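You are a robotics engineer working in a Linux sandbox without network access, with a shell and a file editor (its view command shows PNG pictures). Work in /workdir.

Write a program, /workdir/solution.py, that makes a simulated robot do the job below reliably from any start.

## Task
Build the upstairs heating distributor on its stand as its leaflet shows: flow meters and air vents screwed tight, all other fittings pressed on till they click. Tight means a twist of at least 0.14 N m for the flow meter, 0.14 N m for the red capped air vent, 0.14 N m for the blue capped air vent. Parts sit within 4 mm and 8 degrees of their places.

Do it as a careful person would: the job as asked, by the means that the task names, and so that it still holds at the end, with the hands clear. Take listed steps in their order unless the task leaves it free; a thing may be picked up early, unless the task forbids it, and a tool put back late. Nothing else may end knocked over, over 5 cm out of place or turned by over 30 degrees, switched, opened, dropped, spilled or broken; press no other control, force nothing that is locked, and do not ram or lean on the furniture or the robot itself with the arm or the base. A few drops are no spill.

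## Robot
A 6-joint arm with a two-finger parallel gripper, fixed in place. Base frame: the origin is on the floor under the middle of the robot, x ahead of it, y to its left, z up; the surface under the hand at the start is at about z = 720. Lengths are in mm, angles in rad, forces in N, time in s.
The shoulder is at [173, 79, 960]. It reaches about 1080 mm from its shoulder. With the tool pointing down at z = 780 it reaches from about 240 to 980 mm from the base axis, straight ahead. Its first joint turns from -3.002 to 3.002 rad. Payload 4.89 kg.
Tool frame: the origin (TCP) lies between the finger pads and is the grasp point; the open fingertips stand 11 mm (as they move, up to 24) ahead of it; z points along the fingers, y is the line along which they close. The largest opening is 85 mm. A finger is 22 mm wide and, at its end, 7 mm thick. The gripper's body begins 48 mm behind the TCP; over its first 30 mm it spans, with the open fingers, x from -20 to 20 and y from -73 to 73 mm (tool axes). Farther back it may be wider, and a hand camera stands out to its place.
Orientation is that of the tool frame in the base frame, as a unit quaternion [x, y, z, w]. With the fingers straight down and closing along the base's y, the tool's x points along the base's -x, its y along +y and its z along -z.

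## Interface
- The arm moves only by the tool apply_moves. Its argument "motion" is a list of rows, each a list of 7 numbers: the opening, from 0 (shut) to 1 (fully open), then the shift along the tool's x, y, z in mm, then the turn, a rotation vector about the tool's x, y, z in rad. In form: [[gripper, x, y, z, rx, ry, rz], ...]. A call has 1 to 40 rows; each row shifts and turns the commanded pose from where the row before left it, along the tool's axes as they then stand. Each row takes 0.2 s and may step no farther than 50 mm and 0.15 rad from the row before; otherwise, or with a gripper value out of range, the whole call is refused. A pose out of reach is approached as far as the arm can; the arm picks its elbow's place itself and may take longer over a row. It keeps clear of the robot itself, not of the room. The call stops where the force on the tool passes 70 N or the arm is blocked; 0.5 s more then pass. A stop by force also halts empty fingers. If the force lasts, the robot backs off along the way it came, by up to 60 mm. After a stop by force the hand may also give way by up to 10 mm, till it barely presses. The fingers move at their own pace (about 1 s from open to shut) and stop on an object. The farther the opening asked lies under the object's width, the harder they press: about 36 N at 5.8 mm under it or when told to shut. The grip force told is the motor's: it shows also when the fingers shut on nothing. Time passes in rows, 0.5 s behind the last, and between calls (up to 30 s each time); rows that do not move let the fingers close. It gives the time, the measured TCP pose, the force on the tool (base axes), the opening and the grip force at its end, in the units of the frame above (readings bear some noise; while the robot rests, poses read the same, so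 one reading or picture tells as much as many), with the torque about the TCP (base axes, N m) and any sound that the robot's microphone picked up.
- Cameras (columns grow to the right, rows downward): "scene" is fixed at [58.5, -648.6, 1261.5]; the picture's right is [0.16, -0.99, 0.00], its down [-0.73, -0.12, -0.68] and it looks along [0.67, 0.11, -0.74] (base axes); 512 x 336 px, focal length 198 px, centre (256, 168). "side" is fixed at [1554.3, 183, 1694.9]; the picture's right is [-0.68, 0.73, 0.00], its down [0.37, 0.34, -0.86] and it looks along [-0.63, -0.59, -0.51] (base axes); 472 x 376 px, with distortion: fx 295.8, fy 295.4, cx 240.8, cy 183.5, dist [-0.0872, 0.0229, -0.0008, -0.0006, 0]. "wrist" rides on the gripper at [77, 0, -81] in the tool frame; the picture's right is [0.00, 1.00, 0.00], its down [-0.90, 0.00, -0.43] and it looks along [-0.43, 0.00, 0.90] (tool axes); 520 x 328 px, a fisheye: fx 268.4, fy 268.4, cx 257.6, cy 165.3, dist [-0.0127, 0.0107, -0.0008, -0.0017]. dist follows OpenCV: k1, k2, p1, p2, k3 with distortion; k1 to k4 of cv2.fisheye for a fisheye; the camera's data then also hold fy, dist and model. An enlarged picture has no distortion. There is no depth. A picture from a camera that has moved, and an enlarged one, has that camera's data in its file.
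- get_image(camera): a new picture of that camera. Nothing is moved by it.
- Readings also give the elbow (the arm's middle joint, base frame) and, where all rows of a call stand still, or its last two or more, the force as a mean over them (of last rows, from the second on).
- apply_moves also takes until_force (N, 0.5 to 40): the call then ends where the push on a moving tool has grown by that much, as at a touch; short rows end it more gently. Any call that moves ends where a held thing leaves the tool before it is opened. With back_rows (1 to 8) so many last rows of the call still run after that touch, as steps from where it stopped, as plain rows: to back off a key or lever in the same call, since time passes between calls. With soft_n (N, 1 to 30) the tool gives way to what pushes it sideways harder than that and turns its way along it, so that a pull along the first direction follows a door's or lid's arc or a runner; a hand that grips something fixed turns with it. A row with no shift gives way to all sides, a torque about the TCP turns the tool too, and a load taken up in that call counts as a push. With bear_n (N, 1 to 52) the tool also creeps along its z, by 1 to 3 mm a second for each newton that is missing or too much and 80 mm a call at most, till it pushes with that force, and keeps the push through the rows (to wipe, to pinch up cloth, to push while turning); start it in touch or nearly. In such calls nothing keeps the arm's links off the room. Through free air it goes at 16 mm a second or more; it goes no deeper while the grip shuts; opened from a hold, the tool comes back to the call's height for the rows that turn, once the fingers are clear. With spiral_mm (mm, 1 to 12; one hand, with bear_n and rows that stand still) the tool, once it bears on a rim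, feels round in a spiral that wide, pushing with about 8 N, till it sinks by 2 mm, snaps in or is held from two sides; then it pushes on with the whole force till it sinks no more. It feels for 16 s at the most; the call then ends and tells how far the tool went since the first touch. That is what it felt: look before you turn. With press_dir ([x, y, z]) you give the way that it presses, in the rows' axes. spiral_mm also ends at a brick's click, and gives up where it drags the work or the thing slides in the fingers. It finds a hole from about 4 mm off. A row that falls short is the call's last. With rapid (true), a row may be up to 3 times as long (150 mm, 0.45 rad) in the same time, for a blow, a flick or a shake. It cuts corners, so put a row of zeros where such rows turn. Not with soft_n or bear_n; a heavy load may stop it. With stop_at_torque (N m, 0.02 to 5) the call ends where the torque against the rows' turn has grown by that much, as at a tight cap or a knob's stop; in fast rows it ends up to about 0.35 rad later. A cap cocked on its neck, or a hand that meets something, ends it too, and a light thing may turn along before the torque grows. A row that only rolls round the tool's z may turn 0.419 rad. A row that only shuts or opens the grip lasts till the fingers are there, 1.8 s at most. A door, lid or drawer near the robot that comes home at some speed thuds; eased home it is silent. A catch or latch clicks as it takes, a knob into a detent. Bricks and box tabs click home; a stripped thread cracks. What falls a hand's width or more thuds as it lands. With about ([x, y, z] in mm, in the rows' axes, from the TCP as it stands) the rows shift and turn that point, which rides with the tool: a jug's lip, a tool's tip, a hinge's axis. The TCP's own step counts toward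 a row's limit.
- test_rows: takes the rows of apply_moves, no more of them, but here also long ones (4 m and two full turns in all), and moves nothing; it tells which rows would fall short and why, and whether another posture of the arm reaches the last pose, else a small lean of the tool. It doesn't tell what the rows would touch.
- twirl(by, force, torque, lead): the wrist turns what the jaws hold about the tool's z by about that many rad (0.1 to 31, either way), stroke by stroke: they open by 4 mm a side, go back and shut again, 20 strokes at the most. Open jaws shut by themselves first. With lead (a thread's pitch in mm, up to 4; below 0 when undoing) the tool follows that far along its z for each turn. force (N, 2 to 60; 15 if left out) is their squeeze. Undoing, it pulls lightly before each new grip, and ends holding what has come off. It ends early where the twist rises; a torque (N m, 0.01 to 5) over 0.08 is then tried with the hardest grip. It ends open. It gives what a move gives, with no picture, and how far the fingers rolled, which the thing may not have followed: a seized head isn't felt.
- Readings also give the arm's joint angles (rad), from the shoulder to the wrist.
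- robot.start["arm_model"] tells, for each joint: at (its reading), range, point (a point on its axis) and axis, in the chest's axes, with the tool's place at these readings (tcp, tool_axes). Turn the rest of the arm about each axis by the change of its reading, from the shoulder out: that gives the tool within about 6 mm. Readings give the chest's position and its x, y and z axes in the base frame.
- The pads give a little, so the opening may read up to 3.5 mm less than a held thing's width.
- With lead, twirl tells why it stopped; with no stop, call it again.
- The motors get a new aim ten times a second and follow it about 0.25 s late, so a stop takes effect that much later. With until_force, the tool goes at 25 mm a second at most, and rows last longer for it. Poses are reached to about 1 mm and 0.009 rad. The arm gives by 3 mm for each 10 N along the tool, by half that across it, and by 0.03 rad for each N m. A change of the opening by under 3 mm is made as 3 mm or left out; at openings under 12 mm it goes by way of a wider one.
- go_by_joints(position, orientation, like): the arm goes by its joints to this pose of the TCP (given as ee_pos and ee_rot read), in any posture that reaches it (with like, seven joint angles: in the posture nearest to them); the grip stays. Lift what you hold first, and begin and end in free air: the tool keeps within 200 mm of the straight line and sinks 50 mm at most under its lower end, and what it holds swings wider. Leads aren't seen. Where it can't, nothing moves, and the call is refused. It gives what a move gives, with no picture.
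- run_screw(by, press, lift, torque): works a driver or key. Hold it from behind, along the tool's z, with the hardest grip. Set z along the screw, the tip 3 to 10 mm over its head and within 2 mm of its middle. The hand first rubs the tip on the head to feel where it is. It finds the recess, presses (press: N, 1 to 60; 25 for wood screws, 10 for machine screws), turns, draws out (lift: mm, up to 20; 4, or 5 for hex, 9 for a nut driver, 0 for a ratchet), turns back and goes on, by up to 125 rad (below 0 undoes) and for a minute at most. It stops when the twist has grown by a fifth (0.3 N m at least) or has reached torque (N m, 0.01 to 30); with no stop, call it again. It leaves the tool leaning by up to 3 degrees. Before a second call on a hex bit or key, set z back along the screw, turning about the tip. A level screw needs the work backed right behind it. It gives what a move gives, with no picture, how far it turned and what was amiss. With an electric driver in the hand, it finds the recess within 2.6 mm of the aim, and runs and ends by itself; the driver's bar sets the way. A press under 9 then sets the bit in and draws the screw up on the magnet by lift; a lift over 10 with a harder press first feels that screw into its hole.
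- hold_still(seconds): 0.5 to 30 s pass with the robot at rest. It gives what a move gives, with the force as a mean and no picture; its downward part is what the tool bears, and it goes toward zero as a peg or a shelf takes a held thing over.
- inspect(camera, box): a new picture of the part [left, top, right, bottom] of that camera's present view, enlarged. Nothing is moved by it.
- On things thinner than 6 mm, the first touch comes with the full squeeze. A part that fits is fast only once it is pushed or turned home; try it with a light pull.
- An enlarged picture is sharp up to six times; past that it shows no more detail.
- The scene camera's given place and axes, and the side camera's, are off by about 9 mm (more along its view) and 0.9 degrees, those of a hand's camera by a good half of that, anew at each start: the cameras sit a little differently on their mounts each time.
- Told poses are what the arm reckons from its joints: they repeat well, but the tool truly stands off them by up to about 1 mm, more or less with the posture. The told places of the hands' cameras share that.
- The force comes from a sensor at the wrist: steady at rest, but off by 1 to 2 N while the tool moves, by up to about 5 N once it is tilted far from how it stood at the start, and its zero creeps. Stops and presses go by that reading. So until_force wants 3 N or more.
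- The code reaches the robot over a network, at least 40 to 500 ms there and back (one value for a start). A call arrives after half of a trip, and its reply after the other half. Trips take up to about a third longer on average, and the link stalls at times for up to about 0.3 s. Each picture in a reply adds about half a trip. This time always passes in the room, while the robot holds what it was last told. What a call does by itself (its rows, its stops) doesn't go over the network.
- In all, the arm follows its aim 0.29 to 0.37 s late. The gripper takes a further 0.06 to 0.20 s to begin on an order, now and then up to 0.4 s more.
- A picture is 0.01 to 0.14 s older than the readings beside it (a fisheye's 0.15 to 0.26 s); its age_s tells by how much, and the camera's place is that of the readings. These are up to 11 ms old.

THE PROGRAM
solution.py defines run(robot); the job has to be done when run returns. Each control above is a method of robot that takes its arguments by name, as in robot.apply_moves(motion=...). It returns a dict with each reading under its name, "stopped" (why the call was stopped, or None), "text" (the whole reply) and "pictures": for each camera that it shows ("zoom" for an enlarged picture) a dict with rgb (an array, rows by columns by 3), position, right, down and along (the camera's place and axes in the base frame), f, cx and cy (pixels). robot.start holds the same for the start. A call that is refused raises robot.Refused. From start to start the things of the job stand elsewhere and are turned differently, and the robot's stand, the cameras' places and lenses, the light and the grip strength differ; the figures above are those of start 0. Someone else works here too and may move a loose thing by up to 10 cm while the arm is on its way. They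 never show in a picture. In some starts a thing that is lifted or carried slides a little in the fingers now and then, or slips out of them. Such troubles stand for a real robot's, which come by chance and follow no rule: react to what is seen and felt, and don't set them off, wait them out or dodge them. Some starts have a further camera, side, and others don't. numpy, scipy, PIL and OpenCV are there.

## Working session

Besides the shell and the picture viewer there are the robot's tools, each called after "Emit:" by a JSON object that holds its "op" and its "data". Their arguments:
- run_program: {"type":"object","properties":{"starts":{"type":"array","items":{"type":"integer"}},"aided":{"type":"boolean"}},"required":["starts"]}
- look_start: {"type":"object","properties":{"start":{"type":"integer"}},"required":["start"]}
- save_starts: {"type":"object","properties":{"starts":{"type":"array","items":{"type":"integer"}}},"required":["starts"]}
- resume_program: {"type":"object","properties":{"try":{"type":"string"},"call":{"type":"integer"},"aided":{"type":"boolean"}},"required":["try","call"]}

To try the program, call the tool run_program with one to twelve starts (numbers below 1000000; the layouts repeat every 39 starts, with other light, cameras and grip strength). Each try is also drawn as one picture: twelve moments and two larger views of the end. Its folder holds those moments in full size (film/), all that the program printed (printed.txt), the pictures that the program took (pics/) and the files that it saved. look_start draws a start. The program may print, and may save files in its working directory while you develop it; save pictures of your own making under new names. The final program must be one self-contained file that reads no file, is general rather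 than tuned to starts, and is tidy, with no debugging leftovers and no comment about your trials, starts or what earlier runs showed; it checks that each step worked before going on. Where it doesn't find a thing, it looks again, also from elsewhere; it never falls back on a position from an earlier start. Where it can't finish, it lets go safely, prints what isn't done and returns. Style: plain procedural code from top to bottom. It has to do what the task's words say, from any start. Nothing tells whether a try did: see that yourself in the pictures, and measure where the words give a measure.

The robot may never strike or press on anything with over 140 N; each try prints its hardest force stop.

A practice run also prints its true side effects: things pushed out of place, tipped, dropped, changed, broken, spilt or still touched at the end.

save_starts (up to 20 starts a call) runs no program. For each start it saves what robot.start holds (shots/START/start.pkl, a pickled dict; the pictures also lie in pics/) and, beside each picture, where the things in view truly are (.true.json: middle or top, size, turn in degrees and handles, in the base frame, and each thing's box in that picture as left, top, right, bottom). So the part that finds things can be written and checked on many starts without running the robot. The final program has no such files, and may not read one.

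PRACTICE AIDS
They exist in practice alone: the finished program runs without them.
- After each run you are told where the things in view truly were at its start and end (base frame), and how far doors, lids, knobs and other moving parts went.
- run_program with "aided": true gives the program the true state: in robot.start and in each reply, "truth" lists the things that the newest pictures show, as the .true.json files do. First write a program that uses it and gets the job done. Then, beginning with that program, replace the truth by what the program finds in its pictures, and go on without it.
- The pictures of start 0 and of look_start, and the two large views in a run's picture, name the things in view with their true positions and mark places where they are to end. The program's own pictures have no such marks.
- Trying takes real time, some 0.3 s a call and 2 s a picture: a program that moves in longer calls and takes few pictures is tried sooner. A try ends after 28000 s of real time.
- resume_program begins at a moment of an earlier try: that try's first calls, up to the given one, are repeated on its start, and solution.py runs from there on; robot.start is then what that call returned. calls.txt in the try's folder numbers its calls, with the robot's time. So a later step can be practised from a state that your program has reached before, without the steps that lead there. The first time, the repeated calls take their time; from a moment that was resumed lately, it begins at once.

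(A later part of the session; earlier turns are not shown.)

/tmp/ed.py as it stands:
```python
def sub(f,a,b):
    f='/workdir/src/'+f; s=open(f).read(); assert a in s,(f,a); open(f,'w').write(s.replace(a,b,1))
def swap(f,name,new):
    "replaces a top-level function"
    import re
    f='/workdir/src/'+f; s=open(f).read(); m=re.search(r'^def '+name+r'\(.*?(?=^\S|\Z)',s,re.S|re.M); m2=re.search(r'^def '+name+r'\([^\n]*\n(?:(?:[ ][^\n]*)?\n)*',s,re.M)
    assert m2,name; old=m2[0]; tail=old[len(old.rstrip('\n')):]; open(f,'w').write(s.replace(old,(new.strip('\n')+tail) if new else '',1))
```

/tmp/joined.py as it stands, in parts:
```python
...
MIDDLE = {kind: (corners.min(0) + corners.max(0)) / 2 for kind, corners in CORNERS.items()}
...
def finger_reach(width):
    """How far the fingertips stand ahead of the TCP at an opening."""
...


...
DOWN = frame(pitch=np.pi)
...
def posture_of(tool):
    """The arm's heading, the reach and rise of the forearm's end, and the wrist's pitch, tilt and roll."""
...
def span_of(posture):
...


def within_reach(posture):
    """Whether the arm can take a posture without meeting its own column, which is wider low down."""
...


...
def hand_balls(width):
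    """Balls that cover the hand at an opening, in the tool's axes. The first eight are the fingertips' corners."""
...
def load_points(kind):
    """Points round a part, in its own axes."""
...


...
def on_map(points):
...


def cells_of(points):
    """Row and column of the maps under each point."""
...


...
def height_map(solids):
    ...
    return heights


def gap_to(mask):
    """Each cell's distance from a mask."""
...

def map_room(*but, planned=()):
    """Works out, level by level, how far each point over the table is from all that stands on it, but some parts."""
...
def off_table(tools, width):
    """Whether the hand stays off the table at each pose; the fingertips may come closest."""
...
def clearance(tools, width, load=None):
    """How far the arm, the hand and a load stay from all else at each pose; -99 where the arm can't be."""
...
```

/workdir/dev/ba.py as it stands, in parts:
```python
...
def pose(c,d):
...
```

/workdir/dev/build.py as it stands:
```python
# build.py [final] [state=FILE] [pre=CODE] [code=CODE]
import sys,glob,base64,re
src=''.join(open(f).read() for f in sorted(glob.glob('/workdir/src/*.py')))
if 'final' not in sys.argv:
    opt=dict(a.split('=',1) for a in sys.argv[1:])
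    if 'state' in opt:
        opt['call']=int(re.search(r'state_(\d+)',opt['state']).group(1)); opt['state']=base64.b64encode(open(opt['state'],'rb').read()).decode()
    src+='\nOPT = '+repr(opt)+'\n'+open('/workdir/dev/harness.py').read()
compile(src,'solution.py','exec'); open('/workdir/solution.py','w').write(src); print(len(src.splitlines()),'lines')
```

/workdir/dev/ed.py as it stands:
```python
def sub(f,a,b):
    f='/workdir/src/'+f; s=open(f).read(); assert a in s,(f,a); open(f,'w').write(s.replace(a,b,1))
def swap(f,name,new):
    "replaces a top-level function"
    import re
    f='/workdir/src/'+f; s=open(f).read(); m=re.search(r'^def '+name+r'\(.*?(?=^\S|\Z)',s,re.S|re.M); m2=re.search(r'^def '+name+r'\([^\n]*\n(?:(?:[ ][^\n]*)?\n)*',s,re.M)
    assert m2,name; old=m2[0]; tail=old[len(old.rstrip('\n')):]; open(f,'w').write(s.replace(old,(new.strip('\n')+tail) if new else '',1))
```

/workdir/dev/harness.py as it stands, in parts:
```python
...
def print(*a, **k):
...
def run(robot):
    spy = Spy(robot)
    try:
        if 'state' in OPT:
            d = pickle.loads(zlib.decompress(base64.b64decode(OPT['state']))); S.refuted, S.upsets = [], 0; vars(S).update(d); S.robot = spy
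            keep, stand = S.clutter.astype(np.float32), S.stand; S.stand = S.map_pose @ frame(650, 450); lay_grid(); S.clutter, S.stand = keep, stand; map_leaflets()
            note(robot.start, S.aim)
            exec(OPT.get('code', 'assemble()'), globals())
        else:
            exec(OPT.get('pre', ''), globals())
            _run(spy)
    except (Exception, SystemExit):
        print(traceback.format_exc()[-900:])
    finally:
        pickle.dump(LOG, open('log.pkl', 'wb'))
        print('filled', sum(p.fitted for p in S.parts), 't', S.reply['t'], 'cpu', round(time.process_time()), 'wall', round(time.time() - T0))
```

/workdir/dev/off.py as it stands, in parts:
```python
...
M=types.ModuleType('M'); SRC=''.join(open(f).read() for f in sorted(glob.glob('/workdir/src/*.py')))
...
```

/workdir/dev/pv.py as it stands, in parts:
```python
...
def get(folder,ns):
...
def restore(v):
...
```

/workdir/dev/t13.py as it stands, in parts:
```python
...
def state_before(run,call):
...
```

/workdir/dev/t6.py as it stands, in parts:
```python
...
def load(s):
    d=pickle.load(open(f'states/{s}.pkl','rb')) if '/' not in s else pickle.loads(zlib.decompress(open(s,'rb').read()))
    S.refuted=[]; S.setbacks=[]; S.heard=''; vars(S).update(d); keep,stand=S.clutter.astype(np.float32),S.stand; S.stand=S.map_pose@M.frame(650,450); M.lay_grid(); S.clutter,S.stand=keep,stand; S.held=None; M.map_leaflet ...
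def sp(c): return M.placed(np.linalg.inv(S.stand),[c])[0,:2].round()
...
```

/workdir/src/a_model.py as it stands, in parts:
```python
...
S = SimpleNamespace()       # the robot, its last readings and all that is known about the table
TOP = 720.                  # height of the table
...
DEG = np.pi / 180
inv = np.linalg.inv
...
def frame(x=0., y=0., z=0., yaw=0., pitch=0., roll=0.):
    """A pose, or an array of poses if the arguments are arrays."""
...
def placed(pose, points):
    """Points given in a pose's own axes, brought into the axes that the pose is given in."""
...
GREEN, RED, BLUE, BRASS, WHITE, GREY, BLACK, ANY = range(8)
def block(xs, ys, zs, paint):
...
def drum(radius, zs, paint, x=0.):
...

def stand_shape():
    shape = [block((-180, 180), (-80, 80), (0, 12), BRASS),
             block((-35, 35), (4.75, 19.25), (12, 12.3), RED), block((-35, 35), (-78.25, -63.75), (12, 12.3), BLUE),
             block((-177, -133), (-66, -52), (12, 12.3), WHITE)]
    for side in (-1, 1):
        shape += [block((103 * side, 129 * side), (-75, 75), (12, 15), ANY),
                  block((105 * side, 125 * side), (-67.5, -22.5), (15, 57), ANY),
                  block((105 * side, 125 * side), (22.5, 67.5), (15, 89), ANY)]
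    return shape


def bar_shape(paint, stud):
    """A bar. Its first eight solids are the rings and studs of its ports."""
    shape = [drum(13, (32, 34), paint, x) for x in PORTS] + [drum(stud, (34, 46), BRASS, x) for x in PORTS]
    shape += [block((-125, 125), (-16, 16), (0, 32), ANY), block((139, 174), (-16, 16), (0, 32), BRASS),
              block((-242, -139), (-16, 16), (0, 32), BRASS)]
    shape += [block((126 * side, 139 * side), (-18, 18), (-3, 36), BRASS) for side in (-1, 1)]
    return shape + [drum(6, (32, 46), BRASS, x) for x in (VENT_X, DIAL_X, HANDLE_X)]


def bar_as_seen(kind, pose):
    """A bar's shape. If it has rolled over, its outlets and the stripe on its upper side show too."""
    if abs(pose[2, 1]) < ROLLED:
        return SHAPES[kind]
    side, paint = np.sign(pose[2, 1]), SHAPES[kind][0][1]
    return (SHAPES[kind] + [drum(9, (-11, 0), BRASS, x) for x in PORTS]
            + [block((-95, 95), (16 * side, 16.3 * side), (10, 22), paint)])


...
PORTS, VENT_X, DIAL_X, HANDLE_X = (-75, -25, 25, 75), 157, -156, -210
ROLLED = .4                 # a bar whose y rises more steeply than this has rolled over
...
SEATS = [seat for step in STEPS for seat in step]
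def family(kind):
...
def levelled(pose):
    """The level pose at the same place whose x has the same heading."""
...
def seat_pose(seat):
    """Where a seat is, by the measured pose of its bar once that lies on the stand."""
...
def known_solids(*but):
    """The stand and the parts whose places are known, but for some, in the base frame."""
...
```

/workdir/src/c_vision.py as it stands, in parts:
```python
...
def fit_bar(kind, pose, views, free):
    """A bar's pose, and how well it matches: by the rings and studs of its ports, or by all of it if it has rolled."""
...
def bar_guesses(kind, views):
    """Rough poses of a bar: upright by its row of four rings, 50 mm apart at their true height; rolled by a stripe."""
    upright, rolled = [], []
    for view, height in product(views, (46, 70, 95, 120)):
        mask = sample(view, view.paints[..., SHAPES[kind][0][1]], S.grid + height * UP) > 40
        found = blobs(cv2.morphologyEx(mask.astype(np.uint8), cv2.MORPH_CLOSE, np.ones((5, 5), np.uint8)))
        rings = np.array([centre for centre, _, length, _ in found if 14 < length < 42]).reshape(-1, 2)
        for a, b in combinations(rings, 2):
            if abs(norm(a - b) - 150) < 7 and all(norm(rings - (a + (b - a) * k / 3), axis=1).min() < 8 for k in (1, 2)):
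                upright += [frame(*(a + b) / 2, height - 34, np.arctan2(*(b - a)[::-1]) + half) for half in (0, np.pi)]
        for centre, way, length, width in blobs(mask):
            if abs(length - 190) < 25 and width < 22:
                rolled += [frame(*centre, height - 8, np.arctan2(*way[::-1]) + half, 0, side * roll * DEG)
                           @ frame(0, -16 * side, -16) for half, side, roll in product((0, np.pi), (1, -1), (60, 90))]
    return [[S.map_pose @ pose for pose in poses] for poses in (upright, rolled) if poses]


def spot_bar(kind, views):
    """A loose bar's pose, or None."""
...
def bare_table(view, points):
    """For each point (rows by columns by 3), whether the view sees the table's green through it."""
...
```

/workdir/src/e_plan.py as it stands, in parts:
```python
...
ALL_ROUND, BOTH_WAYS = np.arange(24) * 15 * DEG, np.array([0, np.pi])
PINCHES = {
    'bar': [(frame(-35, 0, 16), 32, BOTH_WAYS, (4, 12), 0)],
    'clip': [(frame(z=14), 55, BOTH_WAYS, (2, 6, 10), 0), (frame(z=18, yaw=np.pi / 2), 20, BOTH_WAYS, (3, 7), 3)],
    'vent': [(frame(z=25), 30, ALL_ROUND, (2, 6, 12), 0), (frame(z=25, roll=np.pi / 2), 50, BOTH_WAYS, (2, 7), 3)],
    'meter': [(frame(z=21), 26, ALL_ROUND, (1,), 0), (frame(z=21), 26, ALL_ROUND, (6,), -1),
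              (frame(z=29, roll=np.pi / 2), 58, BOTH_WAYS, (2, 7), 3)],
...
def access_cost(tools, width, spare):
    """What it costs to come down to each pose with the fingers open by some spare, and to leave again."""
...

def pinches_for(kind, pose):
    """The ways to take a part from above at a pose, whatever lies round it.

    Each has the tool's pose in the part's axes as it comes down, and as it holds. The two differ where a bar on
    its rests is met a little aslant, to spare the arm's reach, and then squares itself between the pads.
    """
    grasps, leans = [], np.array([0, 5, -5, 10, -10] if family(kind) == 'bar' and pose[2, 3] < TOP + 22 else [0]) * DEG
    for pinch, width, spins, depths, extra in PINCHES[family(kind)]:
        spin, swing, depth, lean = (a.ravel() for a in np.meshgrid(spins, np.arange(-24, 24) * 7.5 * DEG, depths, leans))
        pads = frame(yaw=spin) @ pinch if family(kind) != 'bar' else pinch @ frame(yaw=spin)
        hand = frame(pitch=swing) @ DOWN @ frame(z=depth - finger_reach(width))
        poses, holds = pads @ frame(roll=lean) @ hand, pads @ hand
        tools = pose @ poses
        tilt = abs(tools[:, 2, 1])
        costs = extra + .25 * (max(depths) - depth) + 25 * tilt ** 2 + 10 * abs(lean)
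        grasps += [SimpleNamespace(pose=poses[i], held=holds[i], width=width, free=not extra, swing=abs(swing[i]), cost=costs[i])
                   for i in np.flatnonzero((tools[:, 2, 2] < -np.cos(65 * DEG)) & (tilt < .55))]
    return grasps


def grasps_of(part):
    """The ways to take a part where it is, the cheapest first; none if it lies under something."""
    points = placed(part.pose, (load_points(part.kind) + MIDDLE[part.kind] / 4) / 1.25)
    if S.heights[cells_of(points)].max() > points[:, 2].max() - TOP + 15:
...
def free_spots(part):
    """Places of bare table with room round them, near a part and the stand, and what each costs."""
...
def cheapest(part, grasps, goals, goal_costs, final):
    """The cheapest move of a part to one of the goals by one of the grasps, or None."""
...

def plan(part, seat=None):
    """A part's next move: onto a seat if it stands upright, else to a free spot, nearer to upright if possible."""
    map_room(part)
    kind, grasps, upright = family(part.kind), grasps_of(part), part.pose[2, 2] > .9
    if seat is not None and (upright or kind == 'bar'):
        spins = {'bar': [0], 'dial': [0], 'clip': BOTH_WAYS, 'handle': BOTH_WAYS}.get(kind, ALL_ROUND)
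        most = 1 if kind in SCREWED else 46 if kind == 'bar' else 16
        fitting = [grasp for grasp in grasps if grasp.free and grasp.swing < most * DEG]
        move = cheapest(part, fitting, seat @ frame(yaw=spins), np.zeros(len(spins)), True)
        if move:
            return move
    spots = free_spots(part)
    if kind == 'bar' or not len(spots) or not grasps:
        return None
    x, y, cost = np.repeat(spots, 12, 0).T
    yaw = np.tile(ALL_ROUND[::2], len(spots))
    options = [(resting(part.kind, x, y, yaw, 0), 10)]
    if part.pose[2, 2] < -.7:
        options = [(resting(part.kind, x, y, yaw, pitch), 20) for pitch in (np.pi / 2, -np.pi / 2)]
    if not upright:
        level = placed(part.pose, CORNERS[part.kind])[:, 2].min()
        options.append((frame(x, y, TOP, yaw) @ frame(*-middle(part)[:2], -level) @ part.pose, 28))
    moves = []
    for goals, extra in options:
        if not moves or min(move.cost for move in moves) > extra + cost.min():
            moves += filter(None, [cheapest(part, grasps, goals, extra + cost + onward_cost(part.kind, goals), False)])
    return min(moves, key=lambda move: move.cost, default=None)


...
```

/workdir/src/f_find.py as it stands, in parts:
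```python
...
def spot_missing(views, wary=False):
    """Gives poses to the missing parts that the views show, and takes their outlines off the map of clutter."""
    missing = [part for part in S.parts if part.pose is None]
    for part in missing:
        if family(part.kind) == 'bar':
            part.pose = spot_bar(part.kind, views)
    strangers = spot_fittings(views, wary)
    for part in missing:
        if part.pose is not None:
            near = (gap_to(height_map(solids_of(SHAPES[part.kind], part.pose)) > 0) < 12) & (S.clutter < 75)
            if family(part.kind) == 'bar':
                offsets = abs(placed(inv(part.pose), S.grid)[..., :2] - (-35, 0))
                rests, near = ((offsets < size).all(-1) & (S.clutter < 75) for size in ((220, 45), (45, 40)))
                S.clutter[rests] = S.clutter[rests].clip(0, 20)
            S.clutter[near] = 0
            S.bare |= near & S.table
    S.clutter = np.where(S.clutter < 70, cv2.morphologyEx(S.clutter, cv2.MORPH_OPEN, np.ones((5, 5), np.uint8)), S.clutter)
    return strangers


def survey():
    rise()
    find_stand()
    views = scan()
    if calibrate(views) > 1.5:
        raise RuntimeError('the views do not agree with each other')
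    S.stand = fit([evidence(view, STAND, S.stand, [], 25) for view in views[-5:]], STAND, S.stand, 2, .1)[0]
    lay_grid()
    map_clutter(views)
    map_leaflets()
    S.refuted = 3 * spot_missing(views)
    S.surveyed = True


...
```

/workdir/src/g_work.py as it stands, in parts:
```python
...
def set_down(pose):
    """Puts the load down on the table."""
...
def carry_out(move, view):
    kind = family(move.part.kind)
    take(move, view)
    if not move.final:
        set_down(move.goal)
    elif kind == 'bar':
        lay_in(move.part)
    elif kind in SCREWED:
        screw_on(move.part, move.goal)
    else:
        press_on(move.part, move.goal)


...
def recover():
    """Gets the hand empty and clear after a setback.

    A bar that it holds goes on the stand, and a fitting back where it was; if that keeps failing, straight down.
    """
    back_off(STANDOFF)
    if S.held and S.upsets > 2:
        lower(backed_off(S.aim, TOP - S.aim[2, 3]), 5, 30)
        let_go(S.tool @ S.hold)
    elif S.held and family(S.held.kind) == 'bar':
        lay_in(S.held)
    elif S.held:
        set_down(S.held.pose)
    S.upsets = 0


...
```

```bash
cd /workdir && python - <<'E'
import sys; sys.path.insert(0,'dev')
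from ed import *
sub('a_model.py','''def stand_shape():''','''def rod(xs, radius, sides, turn):
    """A brass prism along a bar's axis."""
    rim = np.arange(sides) * 2 * np.pi / sides + turn
    return np.array([(x, radius * np.cos(a), 16 + radius * np.sin(a)) for x in xs for a in rim]), BRASS


def stand_shape():''')
swap('a_model.py','bar_shape','''
def bar_shape(paint, stud):
    """A bar. Its first eight solids are the rings and studs of its ports."""
    shape = [drum(13, (32, 34), paint, x) for x in PORTS] + [drum(stud, (34, 46), BRASS, x) for x in PORTS]
    shape += [block((-125, 125), (-16, 16), (0, 32), ANY)]
    shape += [rod(xs, 17.3, 8, np.pi / 8) for xs in ((-242, -139), (139, 174))]
    shape += [rod(xs, 20.5, 6, 0) for xs in ((-139, -126), (126, 139))]
    return shape + [drum(6, (32, 46), BRASS, x) for x in (VENT_X, DIAL_X, HANDLE_X)]
''')
sub('a_model.py','''[drum(9, (-11, 0), BRASS, x) for x in PORTS]
            + [block((-95, 95), (16 * side, 16.3 * side), (10, 22), paint)])''','''[drum(9, (-12, 0), BRASS, x) for x in PORTS]
            + [block((-92.5, 92.5), (16 * side, 16.3 * side), (10.5, 21.5), paint)])''')
sub('c_vision.py','abs(length - 190) < 25','abs(length - 185) < 25')
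sub('c_vision.py','(1, -1), (60, 90))]','(1, -1), (67, 113))]')
sub('e_plan.py',"""'bar': [(frame(-35, 0, 16), 32, BOTH_WAYS, (4, 12), 0)],""","""'bar': [(frame(-35, 0, 16), 32, BOTH_WAYS, (4, 12), 0), (frame(-50, 0, 16, roll=np.pi / 2), 32, BOTH_WAYS, (4,), 3)],""")
sub('e_plan.py',"""        costs = extra + .25 * (max(depths) - depth) + 25 * tilt ** 2 + 10 * abs(lean)
""","""        costs = extra + .25 * (max(depths) - depth) + 25 * tilt ** 2 + 10 * abs(lean)
        usable = (tools[:, 2, 2] < -np.cos(65 * DEG)) & (tilt < (.72 if bar else .55))
        if bar and extra:       # the fingers have to pass between its ports
            usable &= abs(np.sin(swing)) < .2
""")
sub('e_plan.py',"for i in np.flatnonzero((tools[:, 2, 2] < -np.cos(65 * DEG)) & (tilt < .55))]","for i in np.flatnonzero(usable)]")
sub('e_plan.py',"""    grasps, leans = [], np.array([0, 5, -5, 10, -10] if family(kind) == 'bar' and pose[2, 3] < TOP + 22 else [0]) * DEG
""","""    grasps, bar = [], family(kind) == 'bar'
    leans = np.array([0, 5, -5, 10, -10] if bar and pose[2, 3] < TOP + 22 else [0]) * DEG
""")
sub('e_plan.py',"pads = frame(yaw=spin) @ pinch if family(kind) != 'bar' else pinch @ frame(yaw=spin)","pads = pinch @ frame(yaw=spin) if bar else frame(yaw=spin) @ pinch")
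sub('e_plan.py','''def plan(part, seat=None):''','''def plan_righting(bar, grasps):
    """The move that leans a rolled bar on its edge on the rests, from where it sinks upright, or None."""
    if not S.rests or abs(bar.pose[2, 1]) < ROLLED:
        return None
    edge = -np.sign(bar.pose[2, 1])
    rest, half, roll = (a.ravel() for a in np.meshgrid(range(len(S.rests)), BOTH_WAYS, np.array([27, 32, 37]) * DEG))
    goals = np.array(S.rests)[rest] @ frame(yaw=half) @ frame(y=16 * edge, roll=-edge * roll) @ frame(y=-16 * edge)
    taken = (height_map(known_solids(bar)) > 0) | (S.clutter > 25)
    costs = 10 + 10 * roll + np.where(taken[cells_of(placed(goals, load_points(bar.kind)))].any(1), np.inf, 0)
    return cheapest(bar, grasps, goals, costs, False)


def plan(part, seat=None):''')
sub('e_plan.py','''    spots = free_spots(part)
    if kind == 'bar' or not len(spots) or not grasps:
''','''    if kind == 'bar':
        return plan_righting(part, grasps)
    spots = free_spots(part)
    if not len(spots) or not grasps:
''')
sub('f_find.py',"offsets = abs(placed(inv(part.pose), S.grid)","offsets = abs(placed(inv(levelled(part.pose)), S.grid)")
sub('f_find.py',"""    S.surveyed = True""","""    S.rests = [bar.pose for bar in S.parts[:2] if bar.pose is not None]
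    S.surveyed = True""")
sub('g_work.py',"""        set_down(move.goal)
    elif kind == 'bar':""","""        set_down(move.goal)
        if kind == 'bar':
            move.part.pose = frame(z=S.rests[0][2, 3] - move.goal[2, 3]) @ levelled(move.goal)
    elif kind == 'bar':""")
sub('g_work.py',"elif S.held and family(S.held.kind) == 'bar':","elif S.held and family(S.held.kind) == 'bar' and abs(S.hold[1, 1]) > .9:")
sub('../dev/t6.py',"S.refuted=[]; S.setbacks=[];","S.refuted=[]; S.setbacks=[]; S.rests=[d['stand']@M.frame(0,y,12) for y in(-150,-213)];")
sub('../dev/harness.py',"S.refuted, S.upsets = [], 0;","S.refuted, S.upsets, S.rests = [], 0, [d['stand'] @ frame(0, y, 12) for y in (-150, -213)];")
E
cat > dev/t26.py <<'E'
import sys; sys.path.insert(0,'dev')
from t13 import *
from pv import get,restore
run='runs/031_start83'; load(state_before(run,80)); vs=get(run,lambda n,w:88<n<137); restore(vs[0])
for sel in (vs[:2],vs[:3],vs[:4],vs[4:]):
    t=time.time(); pose=M.spot_bar('return bar',sel)
    if pose is None: print(None); continue
    q=np.linalg.inv(S.stand)@pose; print(q[:3,3],Rot.from_matrix(q[:3,:3]).as_euler('ZYX',degrees=True),M.fit_bar('return bar',pose,vs[:4],())[1],time.time()-t)
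bar=S.parts[1]; bar.pose=None; M.spot_missing(vs[:2],True)
for v in vs[:2]:
    bare = M.bare_table(v, S.grid) & S.table & (S.clutter < 70); S.clutter[bare], S.bare[bare] = 0, True
m=M.plan(bar,M.seat_pose(M.SEATS[1])); print(len(M.grasps_of(bar)),[round(g.cost,1) for g in M.grasps_of(bar)[:5]])
print(m and (m.cost,m.final,(np.linalg.inv(S.stand)@m.goal).round(2),(np.linalg.inv(S.stand)@m.goal@m.grasp.held).round(2),M.clearance(m.goal@m.grasp.held,41)))
E
python dev/t26.py
```

```text
[   0.04 -111.47   14.42] [  0.22  -0.   -62.89] 0.8281384674847811 1.4601867198944092
[   0.06 -110.     15.23] [  0.05  -0.   -60.26] 0.8346561763149031 1.980621099472046
[   0.02 -110.06   15.71] [  0.1   -0.1  -60.91] 0.8358446755487395 2.8853065967559814
[  -0.16 -111.08   14.02] [  0.16   0.21 -63.75] 0.8238040985782905 4.496377468109131
22 [np.float64(7.2), np.float64(7.2), np.float64(7.2), np.float64(7.2), np.float64(7.2)]
None
```

```bash
cd /workdir && cat >> dev/t26.py <<'E'
gs=M.grasps_of(bar); edge=-np.sign(bar.pose[2,1])
print('base',sp(M.SHOULDER))
for r in S.rests:
  for half in (0,np.pi):
    for roll in (27,32,37,42):
        goal=r@M.frame(yaw=half)@M.frame(y=16*edge,roll=-edge*np.radians(roll))@M.frame(y=-16*edge)
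        taken=(M.height_map(M.known_solids(bar))>0)|(S.clutter>25)
        T=np.array([goal@g.held for g in gs]); P=M.posture_of(T)
        print(sp(r[:3,3]),round(half),roll,taken[M.cells_of(M.placed(goal,M.load_points(bar.kind)))].any(),M.within_reach(P).sum(),M.off_table(T,41).sum(),M.clearance(T,41).max().round(1),M.span_of(P).min().round(),np.degrees(P[0,3:]).round())
E
python dev/t26.py | tail -18; cat dev/t20.py | head -30
```

```text
None
base [-258.  596.]
[   0. -150.] 0 27 False 0 0 -99.0 929.0 [ 63.   4. -88.]
[   0. -150.] 0 32 False 0 22 -99.0 908.0 [ 58.   4. -88.]
[   0. -150.] 0 37 False 0 22 -99.0 887.0 [ 53.   4. -87.]
[   0. -150.] 0 42 False 0 22 -99.0 864.0 [ 48.   3. -87.]
[   0. -150.] 3 27 False 22 0 -99.0 560.0 [-62. -16.  98.]
[   0. -150.] 3 32 False 22 22 -63.5 557.0 [-57. -15.  99.]
[   0. -150.] 3 37 False 22 22 -66.0 557.0 [-52. -13. 100.]
[   0. -150.] 3 42 False 22 22 -48.0 560.0 [-47. -12. 101.]
[  -0. -213.] 0 27 False 0 0 -99.0 992.0 [ 63.   4. -88.]
[  -0. -213.] 0 32 False 0 22 -99.0 971.0 [ 58.   3. -88.]
[  -0. -213.] 0 37 False 0 22 -99.0 950.0 [ 53.   3. -87.]
[  -0. -213.] 0 42 False 0 22 -99.0 927.0 [ 48.   3. -87.]
[  -0. -213.] 3 27 False 22 0 -99.0 615.0 [-62. -14.  97.]
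[  -0. -213.] 3 32 False 22 22 -53.5 613.0 [-57. -13.  98.]
[  -0. -213.] 3 37 False 22 22 -36.5 614.0 [-52. -12.  99.]
[  -0. -213.] 3 42 False 22 22 -11.5 618.0 [-47. -11. 100.]
# the arm model's gaps for logged poses with and without contact
import sys; sys.path.insert(0,'dev')
from t13 import *
for run in sorted(glob.glob('runs/03[01]_start*')):
    fs=sorted(glob.glob(run+'/state_*.bin'))
    if not fs: continue
    load(fs[0]); S.parts=[]; M.map_room(); out=[]
    log={l[0]:l[5]['tool'] for l in pickle.load(open(run+'/log.pkl','rb'))}; rot=None; lines=[l for l in open(run+'/trace.txt') if l[0].isdigit()]
    for i,l in enumerate(lines):
        n=int(l.split()[0]); tool=None
        if n in log: tool=log[n]; rot=tool if 'take' in l else None; l=lines[i-1]
        elif rot is not None and 'take/lower' in l: tool=rot.copy(); tool[:3,3]=eval(re.search(r' t [\d.]+ (\[.*?\])',l)[1])
        if tool is None: continue
        c,r=M.arm_balls(M.posture_of(tool)); g=M.room_at(c)-r
        if 'leant' in l or g.min()<6: out.append(f"{n}{'*' if 'leant' in l else ''}:{g.min():.0f}@{g.argmin()}")
    if out: print(run[5:],*out)
```

```bash
cd /workdir && grep -h "lay_in/bring" runs/031_start8[24]/trace.txt | cut -c1-200 | head -4; python - <<'E'
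import sys; sys.path.insert(0,'dev')
from ed import *
sub('e_plan.py',"""'bar': [(frame(-35, 0, 16), 32, BOTH_WAYS, (4, 12), 0), (frame(-50, 0, 16, roll=np.pi / 2), 32, BOTH_WAYS, (4,), 3)],""","""'bar': [(frame(-35, 0, 16), 32, BOTH_WAYS, (4, 12), 0)],""")
sub('e_plan.py',"""        usable = (tools[:, 2, 2] < -np.cos(65 * DEG)) & (tilt < (.72 if bar else .55))
        if bar and extra:       # the fingers have to pass between its ports
            usable &= abs(np.sin(swing)) < .2
""","""        usable = (tools[:, 2, 2] < -np.cos(65 * DEG)) & (tilt < .55)
""")
swap('e_plan.py','grasps_of','''
def rolled_pinches(pose):
    """More ways to take a bar that has rolled over: between its ports, and by two studs if they don't point down."""
    side, ways = np.sign(pose[2, 1]), []
    for half in BOTH_WAYS:
        between = frame(-50, 12 * side, 16, roll=-side * np.pi / 2) @ frame(yaw=half) @ DOWN
        ways += [(between @ frame(z=8), 32)]
        for swing in np.arange(10, 71, 10) * DEG if pose[2, 2] > -.1 else []:
            ways += [(frame(-50, 0, 37, roll=-side * swing) @ frame(0, -10 * side, 0, np.pi / 2 + half) @ DOWN, 63)]
    poses = [(tips @ frame(z=-finger_reach(width)), width) for tips, width in ways]
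    return [SimpleNamespace(pose=tool, held=tool, width=width, free=False, swing=0, cost=3) for tool, width in poses]


def grasps_of(part):
    """The ways to take a part where it is, the cheapest first; none if it lies under something."""
    points = placed(part.pose, (load_points(part.kind) + MIDDLE[part.kind] / 4) / 1.25)
    if S.heights[cells_of(points)].max() > points[:, 2].max() - TOP + 15:
        return []
    grasps = pinches_for(part.kind, part.pose)
    if family(part.kind) == 'bar' and abs(part.pose[2, 1]) > ROLLED:
        grasps += rolled_pinches(part.pose)
    for width in {grasp.width for grasp in grasps}:
        alike = [grasp for grasp in grasps if grasp.width == width]
        tools = part.pose @ np.array([grasp.pose for grasp in alike])
        for grasp, wide, narrow in zip(alike, access_cost(tools, width, 16), access_cost(tools, width, 9) + 1.5):
            grasp.cost, grasp.spare = grasp.cost + min(wide, narrow), 16 if wide < narrow else 9
    return sorted((grasp for grasp in grasps if grasp.cost < np.inf), key=lambda grasp: grasp.cost)
''')
sub('e_plan.py',"ways += [(between @ frame(z=8), 32)]","ways += [(between @ frame(z=16), 32)]")
sub('e_plan.py',"frame(0, -10 * side, 0, np.pi / 2 + half)","frame(0, -10 * side, 0, np.pi / 2 + half)")
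swap('e_plan.py','plan_righting','''
def plan_righting(bar, grasps):
    """The move that puts a rolled bar on the rests so that it sinks upright, or at least onto its side, or None."""
    if not S.rests or abs(bar.pose[2, 1]) < ROLLED:
        return None
    side, rolls = np.sign(bar.pose[2, 1]), np.array([0, 10, 20, 30] + [90] * bool(bar.pose[2, 2] < -.1)) * DEG
    rest, half, roll = (a.ravel() for a in np.meshgrid(range(len(S.rests)), BOTH_WAYS, rolls))
    height = 16 * (np.sin(roll) + np.cos(roll))
    goals = np.array(S.rests)[rest] @ frame(0, 0, height, half, 0, side * roll) @ frame(z=-16)
    taken = ((height_map(known_solids(bar)) > 0) | (S.clutter > 25))[cells_of(placed(goals, load_points(bar.kind)))]
    return cheapest(bar, grasps, goals, np.where(taken.any(1), np.inf, 10 + 8 * roll), False)
''')
sub('g_work.py',"""        if kind == 'bar':
            move.part.pose""","""        if kind == 'bar' and move.goal[2, 2] > .7:
            move.part.pose""")
E
cat > dev/t26.py <<'E'
import sys; sys.path.insert(0,'dev')
from t13 import *
from pv import get,restore
run='runs/031_start83'; load(state_before(run,80)); vs=get(run,lambda n,w:88<n<137); restore(vs[0])
bar=S.parts[1]; bar.pose=None; M.spot_missing(vs[:2],True)
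for v in vs[:2]:
    bare = M.bare_table(v, S.grid) & S.table & (S.clutter < 70); S.clutter[bare], S.bare[bare] = 0, True
for g in M.rolled_pinches(bar.pose)[:8]:
    print(g.width,M.placed(g.pose,M.hand_balls(g.width)[:4,:3]).round(1).tolist(),(bar.pose@g.pose)[2,2].round(2))
m=M.plan(bar,M.seat_pose(M.SEATS[1])); print(len(M.grasps_of(bar)),[(g.width,round(g.cost,1),(bar.pose@g.pose)[2,2].round(2)) for g in M.grasps_of(bar)])
print(m and (m.cost,m.final,(np.linalg.inv(S.stand)@m.goal).round(2),(np.linalg.inv(S.stand)@m.goal@m.grasp.held).round(2),M.clearance(m.goal@m.grasp.held,41)))
E
python dev/t26.py | sed 's/np.float64//g'
```

```text
109 lay_in/bring/travel 8  t 267.4 [705.7, -213.4, 855.2] F [-0.8, 0.1, -5.6] T [0.06, -0.08, 0.0] w 32.0
125 lay_in/bring/travel 6  t 308.2 [615.7, -214.4, 822.7] F [0.3, 0.0, -6.9] T [0.07, 0.0, -0.01] w 32.0
64 lay_in/bring/travel 8  t 143.4 [502.1, -410.6, 853.6] F [0.0, 0.4, -6.6] T [-0.12, 0.06, 0.01] w 32.0
80 lay_in/bring/travel 6  t 182.4 [567.1, -473.9, 822.0] F [-0.1, 0.0, -7.3] T [-0.04, 0.0, 0.0] w 32.0
32 [[-39.5, 3.5, -0.5], [-39.5, 3.5, 32.5], [-60.5, 3.5, -0.5], [-60.5, 3.5, 32.5]] -0.89
63 [[-18.0, 20.1, 41.1], [-82.0, 20.1, 41.1], [-18.0, -0.6, 37.4], [-82.0, -0.6, 37.4]] -0.6
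63 [[-18.0, 19.1, 44.5], [-82.0, 19.1, 44.5], [-18.0, -0.6, 37.3], [-82.0, -0.6, 37.3]] -0.73
63 [[-18.0, 17.5, 47.7], [-82.0, 17.5, 47.7], [-18.0, -0.7, 37.2], [-82.0, -0.7, 37.2]] -0.84
63 [[-18.0, 15.4, 50.6], [-82.0, 15.4, 50.6], [-18.0, -0.7, 37.1], [-82.0, -0.7, 37.1]] -0.92
63 [[-18.0, 12.8, 53.0], [-82.0, 12.8, 53.0], [-18.0, -0.7, 36.9], [-82.0, -0.7, 36.9]] -0.97
63 [[-18.0, 9.8, 55.0], [-82.0, 9.8, 55.0], [-18.0, -0.7, 36.8], [-82.0, -0.7, 36.8]] -1.0
63 [[-18.0, 6.5, 56.4], [-82.0, 6.5, 56.4], [-18.0, -0.6, 36.7], [-82.0, -0.6, 36.7]] -0.99
4 [(32, (3.4), (-0.89)), (32, (3.4), (-0.89)), (63, (4.1), (-0.99)), (63, (4.3), (-1.0))]
((18.302423003380557), False, array([[  -1.  ,   -0.  ,   -0.  ,    0.  ],
       [   0.  ,   -0.94,   -0.34, -144.53],
       [   0.  ,   -0.34,    0.94,   17.47],
       [   0.  ,    0.  ,    0.  ,    1.  ]]), array([[  -0.  ,   -1.  ,   -0.  ,   50.  ],
       [  -0.77,    0.  ,   -0.64, -153.09],
       [   0.64,   -0.  ,   -0.77,   72.68],
       [   0.  ,    0.  ,    0.  ,    1.  ]]), array(12.))
```

```bash
cd /workdir && sed -n 84,90p runs/031_start83/calls.txt | cut -c1-150; python dev/build.py state=runs/031_start83/state_0077.bin "code=S.parts[1].pose=None; S.parts[1].last_seen=S.tool[:3,3]; S.robot.n=87; fill_seat(SEATS[1])"
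```

```text
84 200.2 s apply_moves
85 202.8 s apply_moves
86 204.9 s apply_moves
87 207.6 s apply_moves
88 209.2 s apply_moves
89 209.8 s inspect
90 213.6 s apply_moves
1870 lines
```

Emit:
{"op": "resume_program", "data": {"try": "runs/031_start83", "call": 87, "aided": true}}

```text
start 83: the program ran to its end; ended at 405 s after 103 calls; force stops 0; side effects: none; picture: runs/032_start83/film.png
truly, at the start (base frame, mm): flow bar middle [747.0, -371.0, 750.0], turned 45.0 degrees; return bar middle [792.0, -415.0, 750.0], turned 45.0 degrees; saddle clip middle [634.0, -621.0, 731.0], turned 113.0 degrees; saddle clip middle [228.0, -330.0, 731.0], turned -141.0 degrees; saddle clip middle [450.0, -303.0, 731.0], turned -46.0 degrees; saddle clip middle [496.0, -481.0, 731.0], turned -135.0 degrees; flow meter middle [868.0, -27.0, 733.0], turned 59.0 degrees; flow meter middle [1027.0, -77.0, 733.0], turned -43.0 degrees; flow meter middle [823.0, -98.0, 733.0], turned -137.0 degrees; flow meter middle [990.0, 17.0, 733.0], turned 126.0 degrees; red capped air vent middle [947.0, 114.0, 735.0], turned 150.0 degrees; blue capped air vent middle [529.0, -689.0, 735.0], turned 88.0 degrees; valve actuator middle [566.0, -193.0, 740.0], turned -147.0 degrees; valve actuator middle [935.0, -133.0, 740.0], turned 170.0 degrees; valve actuator middle [823.0, 125.0, 740.0], turned 84.0 degrees; valve actuator middle [663.0, 13.0, 740.0], turned 166.0 degrees
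truly, at the end (base frame, mm): flow bar middle [608.0, -233.0, 800.0], turned 45.0 degrees; return bar middle [708.0, -333.0, 743.0], turned 45.0 degrees; saddle clip middle [634.0, -621.0, 731.0], turned 113.0 degrees; saddle clip middle [228.0, -330.0, 731.0], turned -141.0 degrees; saddle clip middle [450.0, -303.0, 731.0], turned -46.0 degrees; saddle clip middle [496.0, -481.0, 731.0], turned -135.0 degrees; flow meter middle [868.0, -27.0, 733.0], turned 59.0 degrees; flow meter middle [1027.0, -77.0, 733.0], turned -43.0 degrees; flow meter middle [823.0, -98.0, 733.0], turned -137.0 degrees; flow meter middle [990.0, 17.0, 733.0], turned 126.0 degrees; red capped air vent middle [947.0, 114.0, 735.0], turned 150.0 degrees; blue capped air vent middle [529.0, -689.0, 735.0], turned 88.0 degrees; valve actuator middle [772.0, 23.0, 740.0], turned -5.0 degrees; valve actuator middle [935.0, -133.0, 740.0], turned 170.0 degrees; valve actuator middle [823.0, 125.0, 740.0], turned 84.0 degrees; red dial thermometer middle [398.0, -374.0, 734.0], turned -52.0 degrees
Setback: the fingers did not shut on the return bar as they should.
Setback: the return bar left the fingers.
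Setback: the return bar left the fingers.
Setback: the return bar left the fingers.
Setback: the return bar left the fingers.
Setback: the return bar left the fingers.
Setback: the return bar left the fingers.
Setback: the fingers did not shut on the return bar as they should.
filled 1 t 405.3 cpu 31 wall 300
```

```bash
cd /workdir; cut -c1-230 runs/032_start83/trace.txt | head -60; python dev/pv.py 032s83:89,91,93,95 -o c=2 s=1
```

```text
=== checkpoint 87 return bar cpu 1 wall 115
88 search/look_at/travel 4  t 209.6 [693.7, -272.0, 1013.4] F [-1.3, 0.3, 1.0] T [0.01, -0.24, 0.07] w 85.2
89 search/look_at/picture picture 
90 search/look_at/travel 12  t 213.9 [695.4, -223.4, 951.8] F [-0.9, 0.3, 1.5] T [-0.01, -0.23, 0.04] w 85.2
91 search/look_at/picture picture 
!!! search return bar (array([-34. , -90.9,  27.2]), 'return bar: truth-belief [ 5.6 -2.9 -4.2] yaw 45.0 vs 135 tilt 67 vs 61')
92 recheck/look_at/travel 3  t 218.2 [702.7, -280.2, 888.6] F [0.7, 0.8, 0.7] T [-0.14, 0.1, 0.02] w 85.2
93 recheck/look_at/picture picture 
   recheck True return bar: truth-belief [ 5.4 -3.1 -4.2] yaw 45.0 vs 135 tilt 67 vs 61
--- move return bar to spot cost 17.5 w 63 16 swing 0 from [-33.7 -90.9  27.2] to [   0.  -144.5   17.5]
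94 take/travel 2  t 220.7 [676.7, -323.1, 831.7] F [0.1, 0.9, 1.2] T [-0.13, 0.04, 0.0] w 79.2
95 take/picture picture 
96 take/sweep 1  t 222.6 [677.8, -322.1, 823.1] F [0.2, 0.6, 1.6] T [-0.08, 0.02, 0.01] w 79.2
97 take/lower 9 {'until_force': 7} t 225.8 [677.2, -322.9, 773.4] F [0.2, -0.4, 1.3] T [0.07, 0.02, 0.01] w 79.2
   above -0.0
98 take/grip 1  t 228.0 [678.1, -322.9, 779.7] F [0.1, 0.8, 2.4] T [-0.01, -0.08, 0.0] w 53.2 stopped in row 1: the held thing left the tool; the commanded pose is now the measured one
99 take/grip 1  t 229.4 [678.2, -322.8, 778.7] F [0.4, -0.7, 0.3] T [0.09, 0.05, 0.01] w 79.2
!!! Setback: the fingers did not shut on the return bar as they should.
100 recover/back_off 5  t 231.2 [678.9, -322.3, 838.8] F [0.2, -0.4, 0.6] T [0.05, 0.03, -0.01] w 79.2
101 search/look_at/travel 7  t 233.7 [703.6, -364.2, 1012.3] F [0.4, 0.5, 0.3] T [-0.07, 0.07, 0.01] w 85.2
102 search/look_at/picture picture 
103 search/look_at/travel 12  t 237.9 [737.5, -399.5, 951.6] F [0.7, -0.4, 0.9] T [-0.01, 0.13, 0.03] w 85.2
104 search/look_at/picture picture 
!!! search return bar (array([-33.4, -91.5,  25.7]), 'return bar: truth-belief [ 4.8 -2.9 -2.7] yaw 45.0 vs 135 tilt 68 vs 63')
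105 recheck/look_at/travel 18  t 245.3 [703.2, -279.9, 885.9] F [0.7, -0.7, -0.2] T [0.1, 0.08, 0.01] w 85.2
106 recheck/look_at/picture picture 
   recheck True return bar: truth-belief [ 4.4 -1.9 -2.7] yaw 45.0 vs 135 tilt 68 vs 63
--- move return bar to spot cost 20.7 w 63 16 swing 0 from [-33.8 -92.5  25.7] to [   0.  -144.5   17.5]
107 take/travel 2  t 247.8 [676.1, -324.4, 829.9] F [1.6, 1.1, 1.3] T [-0.15, 0.22, 0.0] w 79.2
108 take/picture picture 
109 take/sweep 1  t 249.6 [676.7, -324.0, 819.6] F [0.2, -0.8, 0.5] T [0.11, 0.03, 0.01] w 79.2
110 take/lower 9 {'until_force': 7} t 252.7 [676.8, -324.7, 769.5] F [0.5, -0.4, 0.9] T [0.05, 0.06, -0.01] w 79.2
   above -0.7
111 take/grip 1  t 254.1 [677.0, -324.5, 769.8] F [1.4, 1.0, 1.7] T [0.03, 0.0, 0.0] w 65.2
112 take/back_off 5  t 255.4 [676.2, -324.2, 793.7] F [0.6, 0.3, 1.3] T [-0.04, 0.08, -0.01] w 55.2 stopped in row 4: the held thing left the tool; the commanded pose is now the measured one
!!! Setback: the return bar left the fingers.
113 recover/back_off 5  t 257.2 [676.6, -324.3, 854.3] F [-0.3, 1.1, -0.1] T [-0.17, -0.04, 0.0] w 55.2
114 search/look_at/travel 5  t 259.4 [688.7, -356.0, 1013.7] F [0.1, 0.6, 0.0] T [-0.07, 0.04, 0.0] w 85.2
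115 search/look_at/picture picture 
116 search/look_at/travel 12  t 263.6 [734.3, -375.5, 952.1] F [0.5, 0.6, 1.3] T [-0.14, 0.07, 0.02] w 85.2
117 search/look_at/picture picture 
!!! search return bar (array([-34.3, -90.7,  25.6]), 'return bar: truth-belief [ 6.1 -2.8 -2.6] yaw 45.0 vs 135 tilt 67 vs 60')
118 recheck/look_at/travel 15  t 270.2 [702.1, -280.6, 887.3] F [0.3, -0.3, 0.8] T [0.04, 0.05, 0.0] w 85.2
119 recheck/look_at/picture picture 
   recheck True return bar: truth-belief [ 5.1 -1.8 -2.6] yaw 45.0 vs 135 tilt 67 vs 60
--- move return bar to spot cost 24.5 w 63 16 swing 0 from [-34.4 -92.1  25.6] to [   0.  -144.5   17.5]
120 take/travel 2  t 272.7 [676.3, -325.6, 832.0] F [0.3, 0.2, 0.3] T [-0.07, 0.06, -0.01] w 79.2
121 take/picture picture 
122 take/sweep 1  t 274.5 [676.6, -325.8, 822.1] F [0.8, 1.2, 0.4] T [-0.18, 0.1, 0.0] w 79.2
123 take/lower 9 {'until_force': 7} t 277.8 [676.4, -325.8, 771.8] F [-0.1, 1.1, 1.2] T [-0.15, -0.02, 0.02] w 79.2
   above 0.4
124 take/grip 1  t 279.3 [676.9, -325.3, 772.2] F [2.7, 2.3, 3.0] T [-0.05, 0.07, 0.01] w 64.4
125 take/back_off 5  t 280.5 [676.0, -325.5, 789.0] F [0.5, -0.1, -0.4] T [0.0, 0.07, -0.01] w 55.2 stopped in row 3: the held thing left the tool; the commanded pose is now the measured one
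!!! Setback: the return bar left the fingers.
126 recover/back_off 5  t 282.2 [675.6, -325.1, 848.8] F [-0.6, 1.0, 1.2] T [-0.14, -0.09, -0.01] w 55.2
127 search/look_at/travel 5  t 284.5 [688.7, -357.3, 1013.4] F [0.2, 0.9, 0.4] T [-0.13, 0.03, 0.0] w 85.2
128 search/look_at/picture picture 
129 search/look_at/travel 12  t 288.7 [733.7, -377.3, 952.7] F [0.2, 0.1, 0.9] T [-0.07, 0.06, 0.01] w 85.2
130 search/look_at/picture picture 
!!! search return bar (array([-35.4, -90.7,  24.1]), 'return bar: truth-belief [ 5.8 -3.  -1.1] yaw 45.0 vs 135 tilt 67 vs 64')
```

```bash
cd /workdir && python - <<'E'
import sys; sys.path.insert(0,'dev')
from ed import *
swap('e_plan.py','rolled_pinches','')
sub('e_plan.py',"""    if family(part.kind) == 'bar' and abs(part.pose[2, 1]) > ROLLED:
        grasps += rolled_pinches(part.pose)
""","")
sub('e_plan.py',"""'bar': [(frame(-35, 0, 16), 32, BOTH_WAYS, (4, 12), 0)],""","""'bar': [(frame(-35, 0, 16), 32, BOTH_WAYS, (4, 12), 0), (frame(-50, 0, 16, roll=np.pi / 2), 32, BOTH_WAYS, (4,), 3)]
           + [(frame(-50, 0, 16, roll=side * np.pi / 4), 44, BOTH_WAYS, (4, 8), 3) for side in (1, -1)],""")
swap('e_plan.py','pinches_for','''
def pinches_for(kind, pose):
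    """The ways to take a part from above at a pose, whatever lies round it.

    Each has the tool's pose in the part's axes as it comes down, and as it holds. The two differ where a bar on
    its rests is met a little aslant, to spare the arm's reach, and then squares itself between the pads.
    """
    grasps, bar = [], family(kind) == 'bar'
    for pinch, width, spins, depths, extra in PINCHES[family(kind)]:
        leans = np.array([0, 5, -5, 10, -10] if bar and width == 32 and pose[2, 3] < TOP + 22 else [0]) * DEG
        swings = BOTH_WAYS if bar and extra else np.arange(-24, 24) * 7.5 * DEG     # straight between a bar's ports
        spin, swing, depth, lean = (a.ravel() for a in np.meshgrid(spins, swings, depths, leans))
        pads = pinch @ frame(yaw=spin) if bar else frame(yaw=spin) @ pinch
        hand = frame(pitch=swing) @ DOWN @ frame(z=depth - finger_reach(width))
        poses, holds = pads @ frame(roll=lean) @ hand, pads @ hand
        tools = pose @ poses
        tilt = abs(tools[:, 2, 1])
        costs = extra + .25 * (max(depths) - depth) + 25 * tilt ** 2 + 10 * abs(lean)
        usable = (tools[:, 2, 2] < -np.cos(65 * DEG)) & (tilt < (.72 if bar else .55))
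        grasps += [SimpleNamespace(pose=poses[i], held=holds[i], width=width, free=not extra, swing=abs(swing[i]),
                                   cost=costs[i]) for i in np.flatnonzero(usable)]
    return grasps
''')
swap('e_plan.py','plan_righting','''
def plan_righting(bar, grasps):
    """The move that brings a rolled bar nearer to upright, or None.

    It is leant on the rests so that it sinks upright. Failing that, it is laid on the table, on its outlets' rims.
    """
    if not S.rests or abs(bar.pose[2, 1]) < ROLLED:
        return None
    side, tipped = np.sign(bar.pose[2, 1]), np.arccos(bar.pose[2, 2])
    places = [(rest @ frame(yaw=half), roll, 16 * (np.sin(roll) + np.cos(roll)), 10 + 8 * roll)
              for rest, half, roll in product(S.rests, BOTH_WAYS, np.array([0, 10, 20, 30]) * DEG)]
    if tipped > 80 * DEG:
        spots = [(*placed(bar.pose, [(0, 0, 16)])[0, :2], 0), *free_spots(bar)]
        places += [(frame(x, y, TOP, yaw), 66 * DEG, 20, 40 + cost) for (x, y, cost), yaw in product(spots, ALL_ROUND)]
    base, roll, height, costs = map(np.array, zip(*places))
    goals = base @ frame(z=height, roll=side * roll) @ frame(z=-16)
    under = cells_of(placed(goals, load_points(bar.kind)))
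    taken = np.where(roll[:, None] < 1, S.heights[under] > 25, gap_to(~S.bare | (S.heights > 0))[under] < 5)
    taken |= height_map(known_solids(bar))[under] > 0
    return cheapest(bar, grasps, goals, np.where(taken.any(1), np.inf, costs), False)
''')
E
cat > dev/t26.py <<'E'
import sys; sys.path.insert(0,'dev')
from t13 import *
from pv import get,restore
run='runs/031_start83'; load(state_before(run,80)); vs=get(run,lambda n,w:88<n<137); restore(vs[0])
bar=S.parts[1]; bar.pose=None; M.spot_missing(vs[:2],True)
for v in vs[:2]:
    bare = M.bare_table(v, S.grid) & S.table & (S.clutter < 70); S.clutter[bare], S.bare[bare] = 0, True
def show():
    t=time.time(); m=M.plan(bar,M.seat_pose(M.SEATS[1])); print(len(M.grasps_of(bar)),sorted({(g.width,round(g.cost),(bar.pose@g.pose)[2,2].round(2)) for g in M.grasps_of(bar)},key=lambda e:e[1])[:6])
    q=m and np.linalg.inv(S.stand)@m.goal
    print('  ->',m and (round(m.cost,1),m.final,m.grasp.width,q[:3,3].round(),Rot.from_matrix(q[:3,:3]).as_euler('ZYX',degrees=True).round(),(m.goal@m.grasp.held)[2,2].round(2),M.clearance(m.goal@m.grasp.held,41)),round(time.time()-t,1)); return m
show()
for y,z,r in ((-150,28,90),(-150,28,-90),(-213,28,90),(-213,28,-90),(-110,24,-113),(-150,35,113)):
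    bar.pose=S.stand@M.frame(0,y,z,roll=np.radians(r))@M.frame(z=-16); print(y,r); m=show()
    if m and m.goal[2,2]<.7: bar.pose=m.goal; show()
E
python dev/t26.py | sed 's/np.float64//g'
```

```text
8 [(32, 7, (-0.96)), (32, 8, (-0.93)), (32, 9, (-0.89)), (32, 12, (-0.85))]
  -> None 0.3
-150 90
2 [(32, 3, (-1.0))]
  -> None 0.1
-150 -90
2 [(32, 3, (-1.0))]
  -> None 0.1
-213 90
2 [(32, 3, (-1.0))]
  -> None 0.1
-213 -90
2 [(32, 3, (-1.0))]
  -> None 0.1
-110 -113
6 [(44, 7, (-0.93)), (44, 8, (-0.93)), (32, 12, (-0.92))]
  -> None 0.1
-150 113
6 [(32, 7, (-0.92)), (44, 7, (-0.93)), (44, 8, (-0.93))]
  -> None 0.1
```

```bash
cd /workdir && cat dev/t12.py | head -30; cat >> dev/t26.py <<'E'
from t12 import mapim,px
M.map_room(bar)
im=np.dstack([S.heights.clip(0,120)*2]*3).astype(np.uint8); im[S.bare&(S.heights==0)]=(60,120,60)
for x,y,c in M.free_spots(bar): cv2.circle(im,tuple(M.on_map(np.array([x,y])).astype(int).tolist()),3,(0,0,255),-1)
cv2.imwrite('view/a.png',cv2.resize(im[::-1],None,fx=2,fy=2,interpolation=cv2.INTER_NEAREST))
E
python dev/t26.py >/dev/null
```

```text
# picture of a layout's map with the reach of lying meters
import sys; sys.path.insert(0,'dev')
from t6 import *
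def seat_bars():
    for p,seat in zip(S.parts[:2],M.SEATS):
        q=M.placed(np.linalg.inv(p.pose),S.grid); S.clutter[(abs(q[...,1])<32)&(q[...,0]>-260)&(q[...,0]<195)&(abs(abs(q[...,0])-102)>14)&(S.clutter<70)]=0
        k=(abs(q[...,:2]-(-35,0))<(220,45)).all(-1)&(S.clutter<75); S.clutter[k]=S.clutter[k].clip(0,20)
        p.pose=M.seat_pose(seat); p.fitted=True
def mapim(k=2):
    M.map_room(); im=heat(S.heights); im[~S.table[::-1]&(S.heights[::-1]==0)]=(60,60,60)
    return cv2.resize(im,None,fx=k,fy=k,interpolation=cv2.INTER_NEAREST)
def px(p,k=2):
    c=M.on_map(np.asarray(p,float)); return int(c[0]*k),int((S.grid.shape[0]-c[1])*k)
if __name__=='__main__':
    ims=[]
    for s in sys.argv[1:]:
        load(s); seat_bars(); im=mapim(); parts=S.parts; S.parts=parts[:2]; M.map_room()
        for x in range(-100,450,50):
            for y in range(-280,-120,35):
                c=M.placed(S.stand,[(x,y,0)])[0]
                if M.distance_out(c)<900 or M.distance_out(c)>1040: continue
                for a in np.arange(6)*np.pi/6:
                    p=types.SimpleNamespace(kind='meter',pose=M.resting('meter',c[0],c[1],a,np.pi/2)); g=M.grasps_of(p)
                    d=np.array([np.cos(a),np.sin(a),0])*14; cost=g[0].cost if g else 99
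                    cv2.line(im,px(c-d),px(c+d),(0,255,0) if cost<12 else (0,255,255) if cost<40 else (0,0,255),1)
        for r in (900,950,1000): cv2.circle(im,px(M.SHOULDER),int(r/2.5*2),(255,255,255),1)
        ims.append(im[140:680,120:1000])
    montage(ims,2,'view/a.png')
```

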